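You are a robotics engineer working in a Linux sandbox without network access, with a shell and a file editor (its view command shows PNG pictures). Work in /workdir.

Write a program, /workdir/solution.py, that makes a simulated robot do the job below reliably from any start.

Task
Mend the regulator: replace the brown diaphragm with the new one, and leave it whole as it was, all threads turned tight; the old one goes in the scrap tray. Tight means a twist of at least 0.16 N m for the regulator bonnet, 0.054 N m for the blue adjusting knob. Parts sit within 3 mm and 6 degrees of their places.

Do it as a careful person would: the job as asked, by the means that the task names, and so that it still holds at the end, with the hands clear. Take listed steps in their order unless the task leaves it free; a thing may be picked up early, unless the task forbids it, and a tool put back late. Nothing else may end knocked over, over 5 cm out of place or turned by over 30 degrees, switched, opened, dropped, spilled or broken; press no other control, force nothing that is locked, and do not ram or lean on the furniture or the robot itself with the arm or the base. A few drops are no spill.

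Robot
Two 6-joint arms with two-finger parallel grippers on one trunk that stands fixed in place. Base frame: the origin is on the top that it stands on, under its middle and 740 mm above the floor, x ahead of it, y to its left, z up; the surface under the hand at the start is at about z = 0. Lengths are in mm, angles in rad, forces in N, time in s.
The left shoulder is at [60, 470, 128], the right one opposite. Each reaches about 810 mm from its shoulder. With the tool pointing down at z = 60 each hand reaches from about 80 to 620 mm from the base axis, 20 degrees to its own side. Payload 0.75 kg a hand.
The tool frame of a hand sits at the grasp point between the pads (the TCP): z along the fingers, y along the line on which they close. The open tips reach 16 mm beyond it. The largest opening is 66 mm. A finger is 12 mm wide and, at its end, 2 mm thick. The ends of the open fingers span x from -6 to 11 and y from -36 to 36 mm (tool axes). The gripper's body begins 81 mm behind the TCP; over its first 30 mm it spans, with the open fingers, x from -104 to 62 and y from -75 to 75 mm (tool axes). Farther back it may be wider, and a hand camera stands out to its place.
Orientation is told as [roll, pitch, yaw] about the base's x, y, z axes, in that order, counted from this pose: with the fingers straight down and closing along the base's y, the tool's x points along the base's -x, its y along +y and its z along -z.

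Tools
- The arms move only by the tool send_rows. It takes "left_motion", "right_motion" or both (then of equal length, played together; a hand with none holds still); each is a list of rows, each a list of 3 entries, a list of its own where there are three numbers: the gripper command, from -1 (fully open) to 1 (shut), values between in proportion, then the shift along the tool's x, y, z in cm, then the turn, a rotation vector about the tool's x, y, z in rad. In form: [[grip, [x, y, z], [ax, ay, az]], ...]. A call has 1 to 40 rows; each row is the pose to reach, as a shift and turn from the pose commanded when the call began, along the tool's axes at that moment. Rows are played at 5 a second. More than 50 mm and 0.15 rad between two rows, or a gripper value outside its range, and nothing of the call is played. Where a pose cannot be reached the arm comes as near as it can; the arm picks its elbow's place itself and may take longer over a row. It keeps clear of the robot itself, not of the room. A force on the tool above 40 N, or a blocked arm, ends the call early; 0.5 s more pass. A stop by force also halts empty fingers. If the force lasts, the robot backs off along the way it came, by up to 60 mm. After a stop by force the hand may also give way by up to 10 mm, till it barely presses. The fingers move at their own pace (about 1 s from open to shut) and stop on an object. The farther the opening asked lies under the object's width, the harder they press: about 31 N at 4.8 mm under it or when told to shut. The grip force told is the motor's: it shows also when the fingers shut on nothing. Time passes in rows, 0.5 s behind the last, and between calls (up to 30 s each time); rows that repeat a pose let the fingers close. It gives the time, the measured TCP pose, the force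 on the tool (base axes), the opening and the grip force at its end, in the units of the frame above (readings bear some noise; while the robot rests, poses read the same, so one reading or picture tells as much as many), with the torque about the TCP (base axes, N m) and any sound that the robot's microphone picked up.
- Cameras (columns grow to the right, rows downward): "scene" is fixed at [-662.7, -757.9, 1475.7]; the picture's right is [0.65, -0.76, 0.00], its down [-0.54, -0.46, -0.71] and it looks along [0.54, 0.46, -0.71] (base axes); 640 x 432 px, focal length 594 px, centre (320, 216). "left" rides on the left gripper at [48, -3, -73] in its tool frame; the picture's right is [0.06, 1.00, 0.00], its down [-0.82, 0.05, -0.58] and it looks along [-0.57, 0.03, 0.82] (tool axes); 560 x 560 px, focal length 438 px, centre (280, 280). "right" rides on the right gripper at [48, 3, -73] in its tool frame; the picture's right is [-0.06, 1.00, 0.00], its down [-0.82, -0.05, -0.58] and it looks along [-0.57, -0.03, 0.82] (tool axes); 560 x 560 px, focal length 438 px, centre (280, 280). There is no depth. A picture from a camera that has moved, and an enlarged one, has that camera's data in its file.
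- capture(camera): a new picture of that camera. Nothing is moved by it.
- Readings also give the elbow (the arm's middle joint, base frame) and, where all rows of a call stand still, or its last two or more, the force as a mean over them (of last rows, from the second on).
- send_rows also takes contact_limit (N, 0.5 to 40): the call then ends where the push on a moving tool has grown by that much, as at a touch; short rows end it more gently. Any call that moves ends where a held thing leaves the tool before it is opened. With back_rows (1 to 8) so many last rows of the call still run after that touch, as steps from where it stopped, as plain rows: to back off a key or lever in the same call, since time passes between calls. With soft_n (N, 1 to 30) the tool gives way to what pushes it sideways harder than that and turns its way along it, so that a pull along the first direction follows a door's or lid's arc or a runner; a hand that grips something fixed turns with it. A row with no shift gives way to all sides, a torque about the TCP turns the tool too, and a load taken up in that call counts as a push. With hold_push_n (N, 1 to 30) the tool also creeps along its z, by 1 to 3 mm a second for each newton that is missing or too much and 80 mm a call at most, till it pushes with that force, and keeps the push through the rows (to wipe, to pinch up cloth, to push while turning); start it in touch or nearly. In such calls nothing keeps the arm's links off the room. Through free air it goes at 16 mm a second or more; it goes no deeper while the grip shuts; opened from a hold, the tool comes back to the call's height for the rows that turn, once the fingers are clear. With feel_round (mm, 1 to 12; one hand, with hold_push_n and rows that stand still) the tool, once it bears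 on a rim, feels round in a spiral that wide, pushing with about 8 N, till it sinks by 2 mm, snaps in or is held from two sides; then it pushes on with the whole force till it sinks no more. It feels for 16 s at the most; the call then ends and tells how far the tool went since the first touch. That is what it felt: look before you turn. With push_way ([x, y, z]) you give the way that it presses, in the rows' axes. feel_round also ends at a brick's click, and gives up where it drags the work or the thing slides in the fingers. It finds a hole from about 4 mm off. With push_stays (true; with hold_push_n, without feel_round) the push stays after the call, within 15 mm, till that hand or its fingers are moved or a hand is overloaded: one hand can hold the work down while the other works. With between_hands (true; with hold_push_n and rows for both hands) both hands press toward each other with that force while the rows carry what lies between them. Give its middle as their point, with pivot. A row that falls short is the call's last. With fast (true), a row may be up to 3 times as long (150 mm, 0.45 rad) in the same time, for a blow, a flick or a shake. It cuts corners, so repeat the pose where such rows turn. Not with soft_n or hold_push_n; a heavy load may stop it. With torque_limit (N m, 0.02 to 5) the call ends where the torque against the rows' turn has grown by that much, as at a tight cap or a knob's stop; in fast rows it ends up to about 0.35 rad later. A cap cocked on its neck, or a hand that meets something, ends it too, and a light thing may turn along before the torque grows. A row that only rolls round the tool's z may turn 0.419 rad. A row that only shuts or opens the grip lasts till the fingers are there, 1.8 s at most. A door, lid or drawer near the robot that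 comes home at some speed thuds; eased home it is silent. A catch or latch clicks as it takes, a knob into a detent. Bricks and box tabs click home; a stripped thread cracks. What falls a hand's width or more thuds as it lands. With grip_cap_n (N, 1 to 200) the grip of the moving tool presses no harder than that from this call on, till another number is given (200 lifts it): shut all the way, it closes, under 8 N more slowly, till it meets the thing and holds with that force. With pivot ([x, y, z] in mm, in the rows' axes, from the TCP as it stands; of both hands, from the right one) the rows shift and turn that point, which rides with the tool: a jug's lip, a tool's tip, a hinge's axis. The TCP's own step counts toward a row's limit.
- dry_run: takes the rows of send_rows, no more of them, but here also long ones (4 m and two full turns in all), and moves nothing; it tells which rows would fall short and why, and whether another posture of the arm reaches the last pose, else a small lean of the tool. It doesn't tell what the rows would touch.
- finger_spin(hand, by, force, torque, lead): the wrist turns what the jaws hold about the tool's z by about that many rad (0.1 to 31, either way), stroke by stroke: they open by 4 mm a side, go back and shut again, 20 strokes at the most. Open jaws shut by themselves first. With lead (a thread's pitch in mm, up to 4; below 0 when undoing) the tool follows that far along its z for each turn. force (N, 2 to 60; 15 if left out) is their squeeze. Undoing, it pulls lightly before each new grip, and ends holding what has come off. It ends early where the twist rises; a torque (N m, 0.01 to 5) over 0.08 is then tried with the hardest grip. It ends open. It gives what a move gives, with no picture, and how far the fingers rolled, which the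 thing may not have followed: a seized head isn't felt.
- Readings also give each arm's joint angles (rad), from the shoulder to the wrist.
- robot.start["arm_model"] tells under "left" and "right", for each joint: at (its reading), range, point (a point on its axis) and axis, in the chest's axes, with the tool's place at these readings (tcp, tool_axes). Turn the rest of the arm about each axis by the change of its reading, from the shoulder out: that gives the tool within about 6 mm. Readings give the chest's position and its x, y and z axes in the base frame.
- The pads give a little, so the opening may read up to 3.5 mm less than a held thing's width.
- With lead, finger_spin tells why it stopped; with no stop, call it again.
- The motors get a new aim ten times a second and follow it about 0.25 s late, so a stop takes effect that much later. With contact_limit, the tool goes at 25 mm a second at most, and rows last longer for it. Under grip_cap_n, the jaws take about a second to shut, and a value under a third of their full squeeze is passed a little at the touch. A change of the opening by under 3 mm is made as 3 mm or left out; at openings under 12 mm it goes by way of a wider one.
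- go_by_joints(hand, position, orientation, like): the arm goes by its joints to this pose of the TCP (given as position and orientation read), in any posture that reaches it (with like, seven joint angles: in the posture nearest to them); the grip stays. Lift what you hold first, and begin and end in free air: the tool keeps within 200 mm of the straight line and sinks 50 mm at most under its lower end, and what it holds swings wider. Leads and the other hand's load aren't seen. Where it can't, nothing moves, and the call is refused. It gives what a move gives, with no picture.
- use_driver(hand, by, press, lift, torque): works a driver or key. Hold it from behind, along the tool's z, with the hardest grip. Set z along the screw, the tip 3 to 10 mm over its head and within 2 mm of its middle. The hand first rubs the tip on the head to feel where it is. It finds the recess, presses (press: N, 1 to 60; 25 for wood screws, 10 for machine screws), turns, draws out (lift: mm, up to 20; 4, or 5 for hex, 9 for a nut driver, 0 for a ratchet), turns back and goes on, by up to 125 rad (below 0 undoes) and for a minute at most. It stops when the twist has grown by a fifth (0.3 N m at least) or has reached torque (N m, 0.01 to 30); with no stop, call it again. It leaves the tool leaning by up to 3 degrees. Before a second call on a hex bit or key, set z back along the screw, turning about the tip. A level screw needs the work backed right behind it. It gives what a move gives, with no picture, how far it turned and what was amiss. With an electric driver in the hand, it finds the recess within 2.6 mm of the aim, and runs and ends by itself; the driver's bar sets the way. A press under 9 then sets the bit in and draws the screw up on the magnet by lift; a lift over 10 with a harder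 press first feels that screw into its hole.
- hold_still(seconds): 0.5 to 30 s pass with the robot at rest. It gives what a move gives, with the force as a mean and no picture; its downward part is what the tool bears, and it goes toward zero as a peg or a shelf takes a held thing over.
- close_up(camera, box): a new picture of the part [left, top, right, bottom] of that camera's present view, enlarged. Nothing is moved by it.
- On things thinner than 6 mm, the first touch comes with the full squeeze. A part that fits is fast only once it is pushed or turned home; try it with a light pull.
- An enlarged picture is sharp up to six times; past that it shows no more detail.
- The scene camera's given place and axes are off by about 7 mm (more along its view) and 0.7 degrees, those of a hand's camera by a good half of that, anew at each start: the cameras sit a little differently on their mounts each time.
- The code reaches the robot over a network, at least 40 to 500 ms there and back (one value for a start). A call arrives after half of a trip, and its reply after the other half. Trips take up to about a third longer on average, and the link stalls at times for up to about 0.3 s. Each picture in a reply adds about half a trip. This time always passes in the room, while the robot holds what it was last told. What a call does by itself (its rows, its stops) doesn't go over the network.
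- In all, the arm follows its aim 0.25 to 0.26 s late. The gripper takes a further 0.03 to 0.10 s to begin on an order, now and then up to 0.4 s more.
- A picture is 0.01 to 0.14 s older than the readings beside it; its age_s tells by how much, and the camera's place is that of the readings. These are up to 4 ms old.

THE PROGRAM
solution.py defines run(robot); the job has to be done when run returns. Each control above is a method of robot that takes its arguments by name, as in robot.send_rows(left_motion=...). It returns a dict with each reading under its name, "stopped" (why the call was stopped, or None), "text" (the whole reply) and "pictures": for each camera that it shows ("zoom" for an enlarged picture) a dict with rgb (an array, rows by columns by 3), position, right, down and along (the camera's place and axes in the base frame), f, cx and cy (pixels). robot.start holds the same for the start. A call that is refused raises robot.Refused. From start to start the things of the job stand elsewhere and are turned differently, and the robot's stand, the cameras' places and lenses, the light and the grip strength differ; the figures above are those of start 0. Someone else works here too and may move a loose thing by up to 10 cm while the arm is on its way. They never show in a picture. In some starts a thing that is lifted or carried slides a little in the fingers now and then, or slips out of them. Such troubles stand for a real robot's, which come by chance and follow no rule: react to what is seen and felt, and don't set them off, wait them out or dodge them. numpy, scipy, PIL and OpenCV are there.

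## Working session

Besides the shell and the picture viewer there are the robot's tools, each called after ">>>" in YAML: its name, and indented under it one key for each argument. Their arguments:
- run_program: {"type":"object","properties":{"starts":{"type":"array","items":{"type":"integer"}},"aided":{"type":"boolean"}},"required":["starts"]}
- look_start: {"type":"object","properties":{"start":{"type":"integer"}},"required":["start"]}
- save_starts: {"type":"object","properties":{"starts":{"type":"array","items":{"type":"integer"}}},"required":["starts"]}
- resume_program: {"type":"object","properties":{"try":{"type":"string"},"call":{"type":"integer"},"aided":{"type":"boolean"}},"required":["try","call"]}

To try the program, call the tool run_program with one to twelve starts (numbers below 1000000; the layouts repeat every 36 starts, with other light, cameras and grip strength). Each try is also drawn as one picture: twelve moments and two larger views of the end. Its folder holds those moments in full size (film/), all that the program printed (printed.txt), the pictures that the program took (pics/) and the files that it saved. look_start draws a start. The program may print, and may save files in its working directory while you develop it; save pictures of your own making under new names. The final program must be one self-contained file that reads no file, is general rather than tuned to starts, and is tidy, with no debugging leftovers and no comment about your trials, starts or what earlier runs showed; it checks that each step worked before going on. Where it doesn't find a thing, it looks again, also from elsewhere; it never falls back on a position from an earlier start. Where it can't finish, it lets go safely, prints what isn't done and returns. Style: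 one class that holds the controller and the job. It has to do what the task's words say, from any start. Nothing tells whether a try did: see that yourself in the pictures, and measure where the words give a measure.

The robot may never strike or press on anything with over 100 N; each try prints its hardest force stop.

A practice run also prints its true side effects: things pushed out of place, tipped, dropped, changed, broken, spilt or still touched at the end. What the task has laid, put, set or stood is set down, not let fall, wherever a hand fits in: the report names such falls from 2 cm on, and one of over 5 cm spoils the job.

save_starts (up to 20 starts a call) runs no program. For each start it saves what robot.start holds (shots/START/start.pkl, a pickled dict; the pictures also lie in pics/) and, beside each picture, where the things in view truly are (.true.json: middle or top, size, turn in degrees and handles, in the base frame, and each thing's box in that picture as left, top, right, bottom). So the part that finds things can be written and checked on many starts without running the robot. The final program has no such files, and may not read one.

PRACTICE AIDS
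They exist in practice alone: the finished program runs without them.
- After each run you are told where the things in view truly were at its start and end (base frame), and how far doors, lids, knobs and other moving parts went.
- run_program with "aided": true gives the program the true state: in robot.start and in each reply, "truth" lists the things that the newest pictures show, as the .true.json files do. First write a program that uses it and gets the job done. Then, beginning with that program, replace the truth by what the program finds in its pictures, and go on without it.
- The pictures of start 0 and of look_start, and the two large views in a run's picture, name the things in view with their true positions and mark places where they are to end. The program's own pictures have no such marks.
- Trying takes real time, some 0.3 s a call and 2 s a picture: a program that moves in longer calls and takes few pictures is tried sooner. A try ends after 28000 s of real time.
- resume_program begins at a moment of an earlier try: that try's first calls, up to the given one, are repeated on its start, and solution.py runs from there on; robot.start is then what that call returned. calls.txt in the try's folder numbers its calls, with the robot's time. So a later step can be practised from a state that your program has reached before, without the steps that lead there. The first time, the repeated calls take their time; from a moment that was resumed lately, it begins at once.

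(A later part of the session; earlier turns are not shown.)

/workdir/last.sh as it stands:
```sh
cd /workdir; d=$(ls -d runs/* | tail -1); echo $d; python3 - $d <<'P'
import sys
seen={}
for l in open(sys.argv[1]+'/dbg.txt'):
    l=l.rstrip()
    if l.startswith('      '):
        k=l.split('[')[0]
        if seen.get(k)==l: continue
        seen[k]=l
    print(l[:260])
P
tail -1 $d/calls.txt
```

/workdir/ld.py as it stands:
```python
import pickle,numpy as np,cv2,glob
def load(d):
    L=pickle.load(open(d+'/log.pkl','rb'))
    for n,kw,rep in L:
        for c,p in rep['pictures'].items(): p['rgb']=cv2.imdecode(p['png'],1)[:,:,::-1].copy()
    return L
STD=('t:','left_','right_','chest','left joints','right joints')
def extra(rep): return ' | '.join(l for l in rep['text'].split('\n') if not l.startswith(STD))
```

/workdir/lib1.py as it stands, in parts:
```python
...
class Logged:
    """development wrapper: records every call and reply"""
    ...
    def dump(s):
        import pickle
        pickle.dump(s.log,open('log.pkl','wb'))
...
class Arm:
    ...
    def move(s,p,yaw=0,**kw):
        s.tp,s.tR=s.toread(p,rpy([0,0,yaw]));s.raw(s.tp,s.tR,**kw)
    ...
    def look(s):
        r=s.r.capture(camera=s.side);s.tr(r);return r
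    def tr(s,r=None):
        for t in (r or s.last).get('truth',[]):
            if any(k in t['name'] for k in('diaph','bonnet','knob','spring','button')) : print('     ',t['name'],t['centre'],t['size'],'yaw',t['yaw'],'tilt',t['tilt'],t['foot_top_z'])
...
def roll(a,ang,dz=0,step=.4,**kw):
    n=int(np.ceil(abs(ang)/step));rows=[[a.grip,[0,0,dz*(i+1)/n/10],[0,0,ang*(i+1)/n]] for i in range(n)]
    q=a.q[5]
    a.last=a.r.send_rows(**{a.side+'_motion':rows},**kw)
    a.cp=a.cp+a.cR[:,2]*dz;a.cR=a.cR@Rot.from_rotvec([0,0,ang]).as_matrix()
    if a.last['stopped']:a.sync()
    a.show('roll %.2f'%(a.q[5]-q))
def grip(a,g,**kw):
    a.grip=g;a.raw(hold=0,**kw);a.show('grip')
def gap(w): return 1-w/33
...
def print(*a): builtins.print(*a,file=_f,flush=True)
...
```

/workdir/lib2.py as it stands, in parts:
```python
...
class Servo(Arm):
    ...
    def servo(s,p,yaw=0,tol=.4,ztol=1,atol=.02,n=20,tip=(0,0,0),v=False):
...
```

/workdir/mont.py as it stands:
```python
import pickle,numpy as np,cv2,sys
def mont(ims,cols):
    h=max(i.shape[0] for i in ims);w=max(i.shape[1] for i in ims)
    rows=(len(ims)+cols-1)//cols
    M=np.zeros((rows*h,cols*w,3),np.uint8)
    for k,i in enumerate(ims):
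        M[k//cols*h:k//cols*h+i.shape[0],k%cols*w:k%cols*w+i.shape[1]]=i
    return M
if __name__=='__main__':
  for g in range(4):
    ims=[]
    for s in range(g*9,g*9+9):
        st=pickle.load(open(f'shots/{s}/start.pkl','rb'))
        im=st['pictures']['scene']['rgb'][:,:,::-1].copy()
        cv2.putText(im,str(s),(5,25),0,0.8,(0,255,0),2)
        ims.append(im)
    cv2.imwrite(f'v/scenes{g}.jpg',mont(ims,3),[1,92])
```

>>> resume_program:
  try: "019_start8"
  call: 377
  aided: true

```text
start 8: the program ran to its end; ended at 463 s after 30 calls; force stops 0; side effects: reg bonnet is still touched; picture: runs/020_start8/film.png
truly, at the start (base frame, mm): new diaphragm middle [332.0, 93.0, 9.0], turned -124.0 degrees; regulator bonnet middle [300.0, 270.0, 84.0], turned -90.0 degrees; blue adjusting knob middle [300.0, 270.0, 129.0], turned -90.0 degrees; scrap tray top [214.0, 51.0, 4.0], turned -91.0 degrees; leaflet middle [545.0, 211.0, 133.0], turned -101.0 degrees; red hose plug middle [418.0, -410.0, 9.0], turned -90.0 degrees; red hose middle [325.0, -337.0, 5.0]; red hose plug middle [418.0, -265.0, 9.0], turned -90.0 degrees; scrap tray middle [214.0, 51.0, 15.0], turned -91.0 degrees; blue hose plug middle [418.0, -205.0, 9.0], turned -90.0 degrees; hose chart middle [680.0, -500.0, 148.0], turned -90.0 degrees
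truly, at the end (base frame, mm): regulator bonnet middle [300.0, 270.0, 84.0], turned 151.0 degrees; blue adjusting knob middle [300.0, 270.0, 132.0], turned 152.0 degrees; brown diaphragm middle [217.0, 51.0, 13.0], turned -90.0 degrees; scrap tray top [214.0, 51.0, 4.0], turned -91.0 degrees; leaflet middle [545.0, 211.0, 133.0], turned -101.0 degrees; scrap tray middle [214.0, 51.0, 15.0], turned -91.0 degrees; red hose plug middle [418.0, -410.0, 9.0], turned -90.0 degrees; red hose middle [325.0, -337.0, 5.0]; red hose plug middle [418.0, -265.0, 9.0], turned -90.0 degrees; blue hose plug middle [418.0, -205.0, 9.0], turned -90.0 degrees; hose chart middle [680.0, -500.0, 148.0], turned -90.0 degrees
```

```bash
cd /workdir; bash last.sh | grep -v -e diaph -e spring| cut -c1-220
```

```text
runs/020_start8
grip t 419.6 true [299.5 269.8 106.2] [  -1.9   -0.5 -143.3] lag [-0.1 -0.1  0.9] F [-2.8, 1.3, 2.0] T [0.14, 0.25, 0.01] gap 54.4 0.1
roll 4.19 t 422.6 true [300.2 269.8 105.6] [ 1.2 -1.4 96.7] lag [-0.9 -0.1  1.5] F [-1.5, 1.2, 0.3] T [-0.09, -0.05, 0.04] gap 54.4 0.0
servo 2 t 425.0 true [299.8 269.5 106. ] [-0.1  0.2 97.2] lag [-1.5  0.1  6. ] F [8.3, -6.2, 0.6] T [0.16, 0.05, -0.06] gap 54.4 0.1
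grip t 426.4 true [299.6 269.2 106.3] [ 0.   0.4 97.6] lag [-1.3  0.4  5.6] F [7.3, -6.6, 0.2] T [0.16, 0.47, -0.02] gap 38.4 23.3
roll -4.20 t 429.4 true [300.5 271.3 105.6] [   0.4   -0.3 -142.6] lag [-2.2 -1.6  5.3] F [8.1, -6.4, -0.4] T [0.33, 0.44, 0.06] gap 38.4 24.4
      regulator bonnet [300.0, 270.0, 87.0] [59.0, 59.0, 64.0] yaw 81.0 tilt 0 [55.0, 119.0]
      blue adjusting knob [300.0, 270.0, 135.0] [42.0, 42.0, 40.0] yaw 82.0 tilt 0 [115.0, 155.0]
grip t 431.0 true [300.4 271.3 105.6] [   0.4   -0.3 -142.7] lag [-2.1 -1.6  5.3] F [8.0, -5.8, -0.1] T [0.11, 0.3, 0.04] gap 54.4 0.1
roll 4.19 t 434.0 true [299.1 270.3 105.8] [ 0.1  0.4 97.4] lag [-0.8 -0.6  5.1] F [4.2, -3.4, -2.6] T [-0.13, -0.02, 0.03] gap 54.4 0.1
servo 0 t 434.0 true [299.1 270.3 105.8] [ 0.1  0.4 97.4] lag [-0.8 -0.6  5.1] F [4.2, -3.4, -2.6] T [-0.13, -0.02, 0.03] gap 54.4 0.1
grip t 435.9 true [299.5 270.4 105.8] [-0.1  0.4 97.7] lag [-1.2 -0.8  5.1] F [8.4, -6.1, -0.2] T [0.16, 0.6, -0.05] gap 38.4 23.7
roll -4.19 t 438.9 true [299.4 270.4 105.3] [   0.6   -0.3 -142.3] lag [-1.2 -0.7  4.6] F [2.8, -3.0, 0.7] T [0.15, 0.38, 0.06] gap 38.4 24.0
      regulator bonnet [300.0, 270.0, 86.0] [59.0, 59.0, 64.0] yaw -158.0 tilt 0 [54.0, 118.0]
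      blue adjusting knob [300.0, 270.0, 134.0] [42.0, 42.0, 40.0] yaw -157.0 tilt 0 [114.0, 154.0]
grip t 440.6 true [299.3 270.2 105.3] [   0.5   -0.2 -142.7] lag [-1.1 -0.6  4.6] F [2.3, -1.4, -1.5] T [-0.24, -0.09, 0.05] gap 54.4 0.0
roll 4.19 t 443.6 true [299.4 269.8 105.5] [-0.2  0.6 97.1] lag [-1.2 -0.2  4.4] F [4.0, -2.9, 0.1] T [0.26, 0.19, -0.03] gap 54.4 0.0
servo 0 t 443.6 true [299.4 269.8 105.5] [-0.2  0.6 97.1] lag [-1.2 -0.2  4.4] F [4.0, -2.9, 0.1] T [0.26, 0.19, -0.03] gap 54.4 0.0
grip t 445.5 true [299.6 269.8 105.6] [-0.3  0.5 97.6] lag [-1.4 -0.2  4.4] F [-0.8, -0.2, -0.4] T [-0.16, -0.02, -0.01] gap 38.4 24.0
roll -4.19 t 448.5 true [300.  270.7 104.8] [   0.7   -0.2 -142.4] lag [-1.8 -1.2  4.1] F [0.0, 0.7, -0.3] T [0.12, 0.2, 0.0] gap 38.4 24.0
      regulator bonnet [300.0, 270.0, 85.0] [59.0, 59.0, 64.0] yaw -38.0 tilt 0 [53.0, 117.0]
      blue adjusting knob [300.0, 270.0, 133.0] [42.0, 42.0, 40.0] yaw -37.0 tilt 0 [113.0, 153.0]
grip t 450.1 true [300.  270.7 105. ] [   0.7   -0.1 -142.7] lag [-1.8 -1.2  4. ] F [-0.1, 1.4, -2.3] T [-0.2, -0.18, 0.09] gap 54.4 0.1
roll 4.18 t 453.1 true [299.7 270.4 105. ] [-0.2  0.6 97.1] lag [-1.5 -0.9  3.9] F [1.8, -1.1, -1.3] T [0.0, -0.13, -0.02] gap 54.4 0.0
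servo 0 t 453.1 true [299.7 270.4 105. ] [-0.2  0.6 97.1] lag [-1.5 -0.9  3.9] F [1.8, -1.1, -1.3] T [0.0, -0.13, -0.02] gap 54.4 0.0
grip t 455.0 true [299.6 270.3 105.1] [-0.2  0.7 97.9] lag [-1.4 -0.8  3.9] F [2.5, -2.6, -0.7] T [0.07, 0.33, -0.03] gap 38.4 23.9
roll -0.60 t 456.2 true [299.5 270.3 104.9] [-0.5  0.4 63.9] lag [-1.3 -0.8  3.9] F [2.7, -2.6, -0.5] T [-0.04, 0.07, 0.03] gap 38.4 24.0
      regulator bonnet [300.0, 270.0, 84.0] [59.0, 59.0, 64.0] yaw -72.0 tilt 0 [52.0, 116.0]
      blue adjusting knob [300.0, 270.0, 132.0] [42.0, 42.0, 40.0] yaw -71.0 tilt 0 [112.0, 152.0]
roll -0.60 t 457.8 true [299.2 270.4 104.9] [-0.7  0.1 29.5] lag [-1.  -0.9  3.7] F [3.2, -2.1, 0.0] T [0.02, 0.18, 0.06] gap 38.4 24.0
      regulator bonnet [300.0, 270.0, 84.0] [59.0, 59.0, 64.0] yaw -106.0 tilt 0 [52.0, 116.0]
      blue adjusting knob [300.0, 270.0, 132.0] [42.0, 42.0, 40.0] yaw -105.0 tilt 0 [112.0, 152.0]
roll -0.60 t 459.4 true [299.2 270.6 104.8] [-0.7 -0.3 -5. ] lag [-1.  -1.   3.7] F [0.9, -0.5, -0.4] T [-0.02, 0.31, 0.02] gap 38.4 24.0
      regulator bonnet [300.0, 270.0, 84.0] [59.0, 59.0, 64.0] yaw -141.0 tilt 0 [52.0, 116.0]
      blue adjusting knob [300.0, 270.0, 132.0] [42.0, 42.0, 40.0] yaw -140.0 tilt 0 [112.0, 152.0]
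roll -0.60 t 460.9 true [299.3 270.6 104.8] [ -0.3  -0.6 -39.4] lag [-1.1 -1.1  3.5] F [1.6, -1.6, 0.9] T [0.04, 0.35, -0.01] gap 38.4 23.3
      regulator bonnet [300.0, 270.0, 84.0] [59.0, 59.0, 64.0] yaw -175.0 tilt 0 [52.0, 116.0]
      blue adjusting knob [300.0, 270.0, 132.0] [42.0, 42.0, 40.0] yaw -174.0 tilt 0 [112.0, 152.0]
roll -0.60 t 462.6 true [299.4 270.7 104.8] [ -0.   -0.7 -73.4] lag [-1.2 -1.1  3.4] F [-1.4, 1.6, 0.0] T [-0.02, 0.25, 0.02] gap 38.4 23.8
      regulator bonnet [300.0, 270.0, 84.0] [59.0, 59.0, 64.0] yaw 151.0 tilt 0 [52.0, 116.0]
      blue adjusting knob [300.0, 270.0, 132.0] [42.0, 42.0, 40.0] yaw 152.0 tilt 0 [112.0, 152.0]
407 462.9 s capture
```

```bash
cd /workdir; cat lib1.py lib2.py > solution.py; cat >> solution.py <<'E'
def run(robot):
    robot=Logged(robot)
    a=Servo(robot,[1.28,0.13,0.32,-2.77,-0.77,0.53])
    try:
        z=105
        grip(a,gap(54));roll(a,-3.0,-0.0)
        a.servo([300,270,z],yaw=1.7,tol=1,ztol=2,atol=.03)
        grip(a,1,grip_cap_n=25)
        for k in range(40):
            roll(a,.1,.025);a.tr()
            if k%2: a.look()
    finally: robot.dump()
E
```

```text
(no output)
```

>>> resume_program:
  try: "020_start8"
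  call: 407
  aided: true

```text
start 8: the program ran to its end; ended at 519 s after 63 calls; force stops 0; side effects: reg bonnet is still touched; reg knob is still touched; picture: runs/021_start8/film.png
truly, at the start (base frame, mm): new diaphragm middle [332.0, 93.0, 9.0], turned -124.0 degrees; regulator bonnet middle [300.0, 270.0, 84.0], turned -90.0 degrees; blue adjusting knob middle [300.0, 270.0, 129.0], turned -90.0 degrees; scrap tray top [214.0, 51.0, 4.0], turned -91.0 degrees; leaflet middle [545.0, 211.0, 133.0], turned -101.0 degrees; red hose plug middle [418.0, -410.0, 9.0], turned -90.0 degrees; red hose middle [325.0, -337.0, 5.0]; red hose plug middle [418.0, -265.0, 9.0], turned -90.0 degrees; scrap tray middle [214.0, 51.0, 15.0], turned -91.0 degrees; blue hose plug middle [418.0, -205.0, 9.0], turned -90.0 degrees; hose chart middle [680.0, -500.0, 148.0], turned -90.0 degrees
truly, at the end (base frame, mm): regulator bonnet middle [300.0, 270.0, 84.0], turned 97.0 degrees; blue adjusting knob middle [300.0, 270.0, 131.0], turned -5.0 degrees; brown diaphragm middle [217.0, 51.0, 13.0], turned -90.0 degrees; scrap tray top [214.0, 51.0, 4.0], turned -91.0 degrees; leaflet middle [545.0, 211.0, 133.0], turned -101.0 degrees; scrap tray middle [214.0, 51.0, 15.0], turned -91.0 degrees; red hose plug middle [418.0, -410.0, 9.0], turned -90.0 degrees; red hose middle [325.0, -337.0, 5.0]; red hose plug middle [418.0, -265.0, 9.0], turned -90.0 degrees; blue hose plug middle [418.0, -205.0, 9.0], turned -90.0 degrees; hose chart middle [680.0, -500.0, 148.0], turned -90.0 degrees
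```

```bash
cd /workdir; bash last.sh | grep -v -e diaph -e spring -e knob| cut -c1-250 | sed 's/lag.*T \[/T [/'
```

```text
runs/021_start8
grip t 464.6 true [299.3 270.6 104.6] [  0.1  -0.7 -73.9] T [-0.04, 0.06, 0.08] gap 54.4 0.0
roll 2.99 t 467.0 true [299.5 270.1 104.6] [-0.3  0.8 97.2] T [0.2, 0.27, 0.0] gap 54.4 0.1
servo 0 t 467.0 true [299.5 270.1 104.6] [-0.3  0.8 97.2] T [0.2, 0.27, 0.0] gap 54.4 0.1
grip t 468.9 true [299.6 270.  104.8] [-0.4  0.8 98. ] T [0.1, 0.34, 0.06] gap 39.0 23.9
roll -0.09 t 469.8 true [299.6 270.  104.8] [-0.4  0.8 92.6] T [-0.16, -0.02, 0.02] gap 39.0 23.8
      regulator bonnet [300.0, 270.0, 84.0] [59.0, 59.0, 64.0] yaw 146.0 tilt 0 [52.0, 116.0]
roll -0.10 t 470.8 true [299.5 270.  104.7] [-0.4  0.7 86.6] T [-0.15, -0.09, 0.04] gap 39.0 23.8
      regulator bonnet [300.0, 270.0, 84.0] [59.0, 59.0, 64.0] yaw 140.0 tilt 0 [52.0, 116.0]
roll -0.10 t 472.4 true [299.5 270.  104.8] [-0.5  0.6 81.1] T [0.0, 0.17, 0.08] gap 39.0 23.6
      regulator bonnet [300.0, 270.0, 84.0] [59.0, 59.0, 64.0] yaw 134.0 tilt 0 [52.0, 116.0]
roll -0.10 t 473.4 true [299.4 270.  104.8] [-0.5  0.5 75.2] T [-0.02, 0.0, 0.0] gap 39.0 24.2
      regulator bonnet [300.0, 270.0, 84.0] [59.0, 59.0, 64.0] yaw 128.0 tilt 0 [52.0, 116.0]
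roll -0.10 t 474.8 true [299.4 270.  104.6] [-0.6  0.5 69.6] T [-0.09, -0.08, 0.05] gap 39.0 23.9
      regulator bonnet [300.0, 270.0, 84.0] [59.0, 59.0, 64.0] yaw 123.0 tilt 0 [52.0, 116.0]
roll -0.09 t 475.8 true [299.3 270.  104.7] [-0.6  0.4 64.3] T [-0.08, -0.11, 0.12] gap 39.0 23.7
      regulator bonnet [300.0, 270.0, 84.0] [59.0, 59.0, 64.0] yaw 117.0 tilt 0 [52.0, 116.0]
roll -0.10 t 477.1 true [299.3 270.  104.7] [-0.7  0.4 58.8] T [-0.08, -0.12, 0.18] gap 39.0 23.7
      regulator bonnet [300.0, 270.0, 84.0] [59.0, 59.0, 64.0] yaw 112.0 tilt 0 [52.0, 116.0]
roll -0.09 t 478.1 true [299.2 270.  104.7] [-0.7  0.3 53.8] T [-0.07, -0.1, 0.27] gap 39.0 23.3
      regulator bonnet [300.0, 270.0, 84.0] [59.0, 59.0, 64.0] yaw 107.0 tilt 0 [52.0, 116.0]
      regulator bonnet [300.0, 270.0, 84.0] [59.0, 59.0, 64.0] yaw 106.0 tilt 0 [52.0, 116.0]
roll -0.10 t 479.5 true [299.2 270.1 104.6] [-0.7  0.3 48.4] T [-0.02, -0.02, 0.33] gap 39.0 24.0
      regulator bonnet [300.0, 270.0, 84.0] [59.0, 59.0, 64.0] yaw 101.0 tilt 0 [52.0, 116.0]
roll -0.09 t 480.5 true [298.8 270.1 104.6] [-0.8  0.4 43. ] T [0.09, -0.07, 0.37] gap 39.0 24.1
      regulator bonnet [300.0, 270.0, 84.0] [59.0, 59.0, 64.0] yaw 97.0 tilt 0 [52.0, 116.0]
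roll -0.13 t 482.0 true [296.8 268.7 104.7] [-0.6  0.6 35.4] T [-0.26, -0.11, 0.19] gap 39.0 23.7
roll -0.09 t 483.0 true [294.9 267.9 104.5] [-0.4  0.8 30.2] T [-0.15, -0.18, 0.19] gap 38.4 21.8
roll -0.08 t 484.4 true [293.1 267.6 104.5] [-0.3  0.8 25.2] T [-0.09, -0.09, 0.37] gap 38.1 21.0
roll -0.10 t 485.9 true [290.9 267.6 104.3] [-0.1  1.  19.3] T [0.42, 0.4, 0.36] gap 36.8 23.8
roll -0.12 t 487.8 true [288.5 268.2 104.1] [ 0.3  1.3 12.1] T [-0.05, -0.11, 0.2] gap 34.9 22.8
roll -0.07 t 488.8 true [287.3 268.5 103.9] [0.3 1.6 8.3] T [-0.04, -0.22, 0.48] gap 34.2 21.6
roll -0.09 t 490.1 true [285.9 269.4 103.6] [0.3 1.7 3.3] T [-0.23, -0.14, 0.64] gap 33.6 20.5
roll -0.09 t 491.1 true [286.5 270.7 103.3] [ 0.2  1.8 -1.7] T [-0.18, -0.07, 0.72] gap 34.6 22.7
roll -0.09 t 492.5 true [285.3 271.8 102.9] [ 0.1  2.  -7.1] T [-0.05, -0.15, 0.77] gap 33.9 20.9
roll -0.10 t 493.9 true [283.8 274.2 103.1] [  0.1   2.4 -12.7] T [0.28, -0.34, 0.78] gap 32.0 21.6
roll -0.08 t 495.3 true [283.  275.5 102.9] [  0.    2.7 -17. ] T [-0.33, -0.21, 1.06] gap 31.7 20.0
roll -0.12 t 496.3 true [284.8 276.7 102.7] [ -0.2   2.5 -23.5] T [-0.15, -0.24, 0.88] gap 32.0 20.8
roll -0.15 t 497.7 true [286.8 278.  102.5] [ -0.6   2.1 -31.5] T [0.02, 0.29, 0.42] gap 33.0 23.6
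roll -0.07 t 498.7 true [288.4 278.2 102.4] [ -0.6   1.8 -35.3] T [0.02, -0.01, 0.72] gap 33.9 23.8
roll -0.12 t 500.1 true [288.2 280.9 102.6] [ -0.7   2.3 -41.8] T [-0.41, -0.39, 0.7] gap 32.6 23.0
roll -0.11 t 501.0 true [290.  281.5 102.2] [ -0.5   2.  -48.4] T [0.24, 0.24, 0.47] gap 32.6 23.4
roll -0.07 t 502.4 true [289.8 282.9 102.3] [ -0.7   2.3 -52. ] T [-0.14, -0.35, 0.77] gap 32.3 21.6
roll -0.10 t 503.4 true [290.4 284.5 102.2] [ -0.9   2.3 -57.6] T [-0.07, 0.14, 0.8] gap 32.0 21.7
roll -0.16 t 504.8 true [292.8 285.8 102.1] [ -0.8   2.  -66.7] T [-0.23, -0.01, 0.21] gap 31.7 20.2
roll -0.08 t 505.8 true [294.3 286.2 101.9] [ -0.8   1.8 -71.1] T [-0.02, -0.01, 0.41] gap 31.7 20.3
roll -0.11 t 507.2 true [295.6 287.7 101.9] [ -0.8   1.8 -76.9] T [-0.27, -0.4, 0.37] gap 31.4 19.0
roll -0.11 t 508.7 true [297.7 287.2 102. ] [ -0.5   1.4 -83.5] T [-0.13, -0.01, 0.19] gap 31.4 24.1
roll -0.04 t 510.1 true [298.2 287.6 101.9] [ -0.6   1.6 -85.9] T [-0.14, -0.17, 0.73] gap 31.4 23.9
roll -0.16 t 511.1 true [300.9 288.1 102. ] [ -0.5   1.2 -94.8] T [-0.09, 0.34, 0.14] gap 31.0 23.8
roll -0.10 t 512.6 true [302.6 288.1 102.2] [  -0.3    1.2 -100.4] T [-0.03, 0.22, 0.15] gap 31.0 23.4
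roll -0.07 t 513.6 true [303.7 287.9 102.1] [  -0.2    1.  -104. ] T [0.46, 0.35, 0.35] gap 31.0 23.9
roll -0.10 t 515.2 true [305.8 287.7 102.3] [   0.2    1.1 -109.7] T [0.35, 0.12, 0.53] gap 30.7 23.7
roll -0.11 t 516.2 true [307.2 286.6 102. ] [   0.3    0.9 -115.8] T [0.61, 0.89, 0.32] gap 31.4 23.7
roll -0.11 t 517.6 true [308.8 285.1 102.2] [   0.7    0.7 -121.9] T [0.62, 1.2, 0.33] gap 31.4 23.6
roll -0.09 t 518.7 true [310.1 284.3 102.2] [   0.9    0.8 -127. ] T [0.86, 1.2, 0.37] gap 31.0 23.7
470 518.9 s capture
```

```bash
cd /workdir; cat lib1.py lib2.py > solution.py; cat >> solution.py <<'E'
def tq(a):
    for h in(0.5,0.5,1,2):
        r=a.r.hold_still(seconds=h);print('   hold',h,r['left_ft_torque'],r['left_wrist_force'],r['left_orientation'])
def run(robot):
    robot=Logged(robot)
    a=Servo(robot,[1.28,0.13,0.32,-2.77,-0.77,0.53])
    try:
        z=105
        grip(a,gap(54));roll(a,-3.0,-0.0)
        a.servo([300,270,z],yaw=1.7,tol=1,ztol=2,atol=.03)
        grip(a,1,grip_cap_n=200)
        roll(a,3,.7,step=.08,torque_limit=.12);tq(a);a.look()
        roll(a,.08,0);tq(a);a.look()
        grip(a,gap(56));a.look()
        a.move([300,270,147],yaw=1.7)
        for k in range(2):
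            a.servo([300,270,147-k],yaw=1.7,tol=1,ztol=2,atol=.03)
            grip(a,1,grip_cap_n=20)
            roll(a,4.2,1,step=.2,torque_limit=.05);a.look()
            grip(a,gap(56));roll(a,-4.2,-0.0)
        a.servo([300,270,145],yaw=1.7,tol=1,ztol=2,atol=.03)
        grip(a,1,grip_cap_n=20)
        roll(a,3,.7,step=.1,torque_limit=.05);a.look();tq(a)
        grip(a,gap(56));roll(a,-3,-0.0)
        a.servo([300,270,144],yaw=1.7,tol=1,ztol=2,atol=.03)
        grip(a,1,grip_cap_n=200)
        for k in range(26):
            roll(a,.1,.025)
            if k%2: a.look()
    finally: robot.dump()
E
```

```text
(no output)
```

>>> resume_program:
  try: "020_start8"
  call: 407
  aided: true

```text
start 8: the program ran to its end; ended at 585 s after 82 calls; force stops 0; side effects: reg knob is still touched; picture: runs/022_start8/film.png
truly, at the start (base frame, mm): new diaphragm middle [332.0, 93.0, 9.0], turned -124.0 degrees; regulator bonnet middle [300.0, 270.0, 84.0], turned -90.0 degrees; blue adjusting knob middle [300.0, 270.0, 129.0], turned -90.0 degrees; scrap tray top [214.0, 51.0, 4.0], turned -91.0 degrees; leaflet middle [545.0, 211.0, 133.0], turned -101.0 degrees; red hose plug middle [418.0, -410.0, 9.0], turned -90.0 degrees; red hose middle [325.0, -337.0, 5.0]; red hose plug middle [418.0, -265.0, 9.0], turned -90.0 degrees; scrap tray middle [214.0, 51.0, 15.0], turned -91.0 degrees; blue hose plug middle [418.0, -205.0, 9.0], turned -90.0 degrees; hose chart middle [680.0, -500.0, 148.0], turned -90.0 degrees
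truly, at the end (base frame, mm): regulator bonnet middle [300.0, 270.0, 84.0], turned 97.0 degrees; blue adjusting knob middle [300.0, 270.0, 129.0], turned 97.0 degrees; brown diaphragm middle [217.0, 51.0, 13.0], turned -90.0 degrees; scrap tray top [214.0, 51.0, 4.0], turned -91.0 degrees; leaflet middle [545.0, 211.0, 133.0], turned -101.0 degrees; scrap tray middle [214.0, 51.0, 15.0], turned -91.0 degrees; red hose plug middle [418.0, -410.0, 9.0], turned -90.0 degrees; red hose middle [325.0, -337.0, 5.0]; red hose plug middle [418.0, -265.0, 9.0], turned -90.0 degrees; blue hose plug middle [418.0, -205.0, 9.0], turned -90.0 degrees; hose chart middle [680.0, -500.0, 148.0], turned -90.0 degrees
```

```bash
cd /workdir; bash last.sh | grep -v -e diaph -e spring | cut -c1-290 | sed 's/lag.*T \[/T [/'
```

```text
runs/022_start8
grip t 464.6 true [299.4 270.7 104.8] [  0.1  -0.7 -73.9] T [-0.04, 0.05, 0.07] gap 54.4 0.0
roll 2.99 t 467.0 true [299.6 270.2 104.8] [-0.3  0.8 97.2] T [0.22, 0.21, 0.0] gap 54.4 0.0
servo 0 t 467.0 true [299.6 270.2 104.8] [-0.3  0.8 97.2] T [0.22, 0.21, 0.0] gap 54.4 0.0
grip t 468.9 true [299.5 270.1 104.7] [-0.4  0.7 98. ] T [0.08, 0.36, 0.06] gap 39.0 23.2
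roll -0.82 t 472.4 true [299.  270.  104.5] [-0.7  0.4 51. ] T [0.27, 0.31, -0.05] gap 39.0 24.0 stopped in row 12 (left hand): the torque grew by the amount asked; the commanded pose is now the measured one stopped in row 12 
   hold 0.5 [0.2, 0.23, -0.05] [0.1, 0.1, 1.4] [-0.007, 0.051, 0.923]
   hold 0.5 [0.15, 0.24, -0.02] [0.4, -1.1, 1.4] [-0.007, 0.051, 0.925]
   hold 1 [0.11, 0.19, 0.0] [-0.4, 0.4, 1.9] [-0.007, 0.051, 0.925]
   hold 2 [0.17, 0.22, -0.05] [0.0, 0.9, 2.2] [-0.007, 0.051, 0.925]
      regulator bonnet [300.0, 270.0, 84.0] [59.0, 59.0, 64.0] yaw 103.0 tilt 0 [52.0, 116.0]
      blue adjusting knob [300.0, 270.0, 132.0] [42.0, 42.0, 40.0] yaw 104.0 tilt 0 [112.0, 152.0]
roll -0.03 t 480.9 true [299.  270.  104.5] [-0.8  0.3 49.2] T [0.07, 0.03, 0.29] gap 39.0 23.7
   hold 0.5 [0.24, 0.14, 0.28] [1.5, -2.9, 1.2] [-0.009, 0.051, 0.887]
   hold 0.5 [0.23, 0.16, 0.26] [1.9, -2.8, 0.6] [-0.009, 0.051, 0.887]
   hold 1 [0.22, 0.17, 0.31] [0.5, -1.5, 1.2] [-0.009, 0.051, 0.887]
   hold 2 [0.29, 0.17, 0.29] [0.7, -1.3, 0.1] [-0.009, 0.051, 0.885]
      regulator bonnet [300.0, 270.0, 84.0] [59.0, 59.0, 64.0] yaw 101.0 tilt 0 [52.0, 116.0]
      blue adjusting knob [300.0, 270.0, 132.0] [42.0, 42.0, 40.0] yaw 102.0 tilt 0 [112.0, 152.0]
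grip t 489.6 true [299.  270.  104.5] [-0.7  0.3 47. ] T [0.08, 0.16, 0.01] gap 56.0 0.1
servo 1 t 493.5 true [300.9 269.8 147.9] [-0.1  0.2 98. ] T [-0.23, -0.18, 0.05] gap 56.0 0.1
grip t 494.9 true [300.  268.8 148.5] [-0.1  0.2 97.8] T [-0.21, -0.12, 0.05] gap 40.6 18.2
roll -4.20 t 504.5 true [300.8 271.4 147.5] [   0.2    0.3 -142.5] T [0.2, 0.2, 0.02] gap 40.3 18.4
      blue adjusting knob [300.0, 270.0, 131.0] [42.0, 42.0, 40.0] yaw -136.0 tilt 0 [111.0, 151.0]
grip t 506.1 true [300.7 270.8 147.6] [   0.3    0.1 -142.5] T [0.23, 0.11, -0.01] gap 56.3 0.0
roll 4.20 t 509.1 true [300.7 270.2 148.9] [-0.4  0.4 97.5] T [0.23, 0.16, -0.06] gap 56.3 0.0
servo 2 t 511.1 true [299.4 270.8 145.1] [ 0.2 -0.6 97.5] T [-0.11, 0.04, 0.07] gap 56.3 0.1
grip t 512.6 true [299.6 271.1 144.6] [ 0.4 -0.7 97.5] T [0.13, 0.3, -0.02] gap 40.3 18.7
roll -4.20 t 520.4 true [299.1 269.9 143.5] [  -0.7    0.1 -143.2] T [-0.09, -0.05, 0.05] gap 40.3 18.9
      blue adjusting knob [300.0, 270.0, 130.0] [42.0, 42.0, 40.0] yaw -17.0 tilt 0 [110.0, 150.0]
grip t 522.0 true [300.1 270.6 143.5] [  -0.7    0.1 -143.2] T [0.02, 0.06, 0.04] gap 56.3 0.0
roll 4.19 t 525.0 true [300.4 271.1 143.2] [ 0.1 -0.8 96.8] T [0.07, -0.05, -0.03] gap 56.3 0.1
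servo 1 t 526.0 true [299.5 270.4 144.5] [ 0.2 -0.4 97.9] T [0.1, -0.01, -0.02] gap 56.3 0.0
grip t 527.5 true [299.6 269.7 146. ] [-0.1  0.1 98. ] T [0.28, 0.1, -0.05] gap 40.6 18.9
roll -2.99 t 539.9 true [299.3 271.3 145.3] [ -0.    0.  -73.2] T [0.13, 0.41, 0.06] gap 40.6 19.1
      blue adjusting knob [300.0, 270.0, 129.0] [42.0, 42.0, 40.0] yaw 172.0 tilt 0 [109.0, 149.0]
   hold 0.5 [0.09, 0.36, 0.1] [1.7, -0.4, 0.1] [-0.04, -0.021, -1.254]
   hold 0.5 [0.03, 0.36, 0.06] [2.4, -0.7, 0.2] [-0.04, -0.021, -1.254]
   hold 1 [0.05, 0.33, 0.07] [1.6, -0.3, -1.0] [-0.04, -0.021, -1.254]
   hold 2 [0.03, 0.35, 0.04] [1.9, -0.9, 0.0] [-0.04, -0.021, -1.254]
grip t 548.6 true [299.3 271.2 145.4] [  0.1   0.  -73.5] T [-0.12, -0.03, 0.05] gap 55.7 0.1
roll 2.98 t 551.0 true [299.3 269.3 145.8] [-0.2  0.3 97.4] T [0.03, -0.13, 0.0] gap 55.7 0.1
servo 1 t 552.0 true [300.1 270.2 143.4] [-0.2 -0.1 97.5] T [-0.22, -0.07, 0.04] gap 55.7 0.0
grip t 553.7 true [299.8 270.  143.2] [-0.1 -0.3 97.5] T [-0.12, -0.28, 0.02] gap 40.3 24.1
roll -0.10 t 554.8 true [299.7 270.  143.2] [-0.  -0.3 91.9] T [-0.14, -0.3, 0.01] gap 40.3 23.7
roll -0.09 t 555.8 true [299.7 270.  143.2] [ 0.1 -0.2 86.4] T [-0.15, -0.29, 0.0] gap 40.3 24.1
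      blue adjusting knob [300.0, 270.0, 129.0] [42.0, 42.0, 40.0] yaw 161.0 tilt 0 [109.0, 149.0]
roll -0.10 t 557.2 true [299.7 270.  143.1] [ 0.  -0.2 80.4] T [-0.05, -0.14, 0.01] gap 40.3 24.4
roll -0.09 t 558.2 true [299.6 270.  143.1] [ 0.2 -0.3 75. ] T [-0.11, -0.13, 0.0] gap 40.3 24.5
      blue adjusting knob [300.0, 270.0, 129.0] [42.0, 42.0, 40.0] yaw 150.0 tilt 0 [109.0, 149.0]
roll -0.10 t 559.6 true [299.6 270.  143.1] [ 0.3 -0.2 69.2] T [-0.06, -0.13, 0.01] gap 40.3 24.0
roll -0.11 t 560.6 true [299.5 269.9 143.1] [ 0.2 -0.2 63.2] T [0.0, -0.07, 0.01] gap 40.3 23.8
      blue adjusting knob [300.0, 270.0, 129.0] [42.0, 42.0, 40.0] yaw 138.0 tilt 0 [109.0, 149.0]
roll -0.10 t 562.0 true [299.5 269.9 143.1] [ 0.2 -0.2 57.6] T [-0.04, -0.13, -0.02] gap 40.3 23.6
roll -0.09 t 563.0 true [299.5 270.  143.1] [ 0.3 -0.1 52.2] T [-0.02, -0.13, 0.04] gap 40.3 23.5
      blue adjusting knob [300.0, 270.0, 129.0] [42.0, 42.0, 40.0] yaw 127.0 tilt 0 [109.0, 149.0]
roll -0.10 t 564.4 true [299.4 270.  143.1] [ 0.2 -0.1 46.5] T [-0.22, -0.34, 0.08] gap 40.3 23.6
roll -0.10 t 565.4 true [299.4 270.  143. ] [ 0.3 -0.1 41. ] T [-0.29, -0.43, 0.06] gap 40.3 24.0
      blue adjusting knob [300.0, 270.0, 129.0] [42.0, 42.0, 40.0] yaw 116.0 tilt 0 [109.0, 149.0]
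roll -0.10 t 566.7 true [299.3 270.  143. ] [ 0.4 -0.1 35.4] T [-0.48, -0.5, 0.13] gap 40.3 23.9
roll -0.10 t 567.7 true [299.3 270.  143. ] [ 0.5 -0.  29.3] T [-0.49, -0.46, 0.17] gap 40.3 24.7
      blue adjusting knob [300.0, 270.0, 129.0] [42.0, 42.0, 40.0] yaw 104.0 tilt 0 [109.0, 149.0]
roll -0.07 t 569.1 true [299.3 270.1 143. ] [ 0.4  0.  25.3] T [-0.26, -0.35, 0.34] gap 40.3 24.2
roll -0.09 t 570.0 true [299.6 270.4 143. ] [ 0.5  0.2 20.2] T [0.17, 0.17, 0.42] gap 40.3 23.3
      regulator bonnet [300.0, 270.0, 84.0] [59.0, 59.0, 64.0] yaw 97.0 tilt 0 [52.0, 116.0]
      blue adjusting knob [300.0, 270.0, 129.0] [42.0, 42.0, 40.0] yaw 97.0 tilt 0 [109.0, 149.0]
roll -0.08 t 571.4 true [301.1 270.9 143. ] [ 0.2  0.  16. ] T [0.33, 0.14, 0.7] gap 40.3 23.5
roll -0.11 t 572.4 true [302.  270.8 143. ] [ 0.1  0.1 10.1] T [0.18, 0.05, 0.61] gap 40.6 23.6
roll -0.10 t 573.8 true [301.9 270.6 143.1] [ 0.2 -0.1  4.1] T [-0.04, 0.17, 0.53] gap 40.6 24.4
roll -0.11 t 574.8 true [301.8 270.4 143.1] [ 0.1 -0.1 -2.5] T [0.11, -0.03, 0.4] gap 40.3 23.8
roll -0.07 t 576.2 true [301.8 270.3 143.1] [ 0.1  0.  -6.6] T [0.29, 0.16, 0.67] gap 40.3 23.6
roll -0.10 t 577.2 true [301.5 270.2 143. ] [  0.1  -0.  -12.4] T [-0.11, 0.2, 0.72] gap 40.6 24.0
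roll -0.12 t 578.6 true [301.3 270.  142.9] [  0.   -0.  -19.5] T [0.16, 0.04, 0.44] gap 40.6 24.0
roll -0.10 t 579.6 true [301.2 270.  142.9] [  0.1  -0.  -25.4] T [0.17, 0.0, 0.47] gap 40.3 23.6
roll -0.07 t 581.0 true [301.1 269.9 142.9] [ -0.    0.  -29.7] T [0.34, 0.11, 0.66] gap 40.3 23.7
roll -0.11 t 581.9 true [301.  269.8 142.8] [ -0.    0.  -35.6] T [-0.07, 0.07, 0.68] gap 40.6 24.0
roll -0.11 t 583.4 true [300.6 269.7 142.9] [  0.1   0.  -42.3] T [-0.13, 0.19, 0.55] gap 40.6 23.7
roll -0.10 t 584.4 true [300.4 269.7 142.8] [  0.1   0.1 -48.1] T [-0.05, 0.3, 0.52] gap 40.3 23.7
489 584.6 s capture
```

```bash
cd /workdir; python3 - <<'E'
from ld import *
from mont import mont
L=load('runs/005_start1')
g=lambda L,i:list(L[i][2]['pictures'].values())[0]
idx=[i for i,l in enumerate(L) if l[0] in('capture','close_up')]
print([(i,L[i][0],L[i-1][2].get('left_finger_gap')) for i in idx[-6:]])
ims=[]
for i in idx[-3:]:
    m=g(L,i)['rgb'][:,:,::-1]
    m=(255*(m/255.)**.7).astype(np.uint8)
    ims.append(m)
a=np.hstack(ims)
b=cv2.resize(ims[1][130:317,:],None,fx=3,fy=3,interpolation=cv2.INTER_CUBIC)
cv2.imwrite('v/a.jpg',np.vstack([a,b]),[1,92])
import pickle
S=[pickle.load(open('shots/%d/start.pkl'%k,'rb')) for k in range(36)]
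cv2.imwrite('v/b.jpg',mont([cv2.resize(s['pictures']['left']['rgb'][:,:,::-1],(180,180),interpolation=cv2.INTER_AREA) for s in S],9),[1,90])
print([round(s['pictures']['left']['f']) for s in S])
E
```

```text
[(48, 'capture', 65.9), (50, 'capture', 65.9), (52, 'capture', 65.9), (54, 'capture', 65.9), (56, 'capture', 33.0), (58, 'capture', 0.0)]
[438, 438, 438, 438, 438, 438, 438, 438, 438, 438, 438, 438, 438, 438, 438, 438, 438, 438, 438, 438, 438, 438, 438, 438, 438, 438, 438, 438, 438, 438, 438, 438, 438, 438, 438, 438]
```

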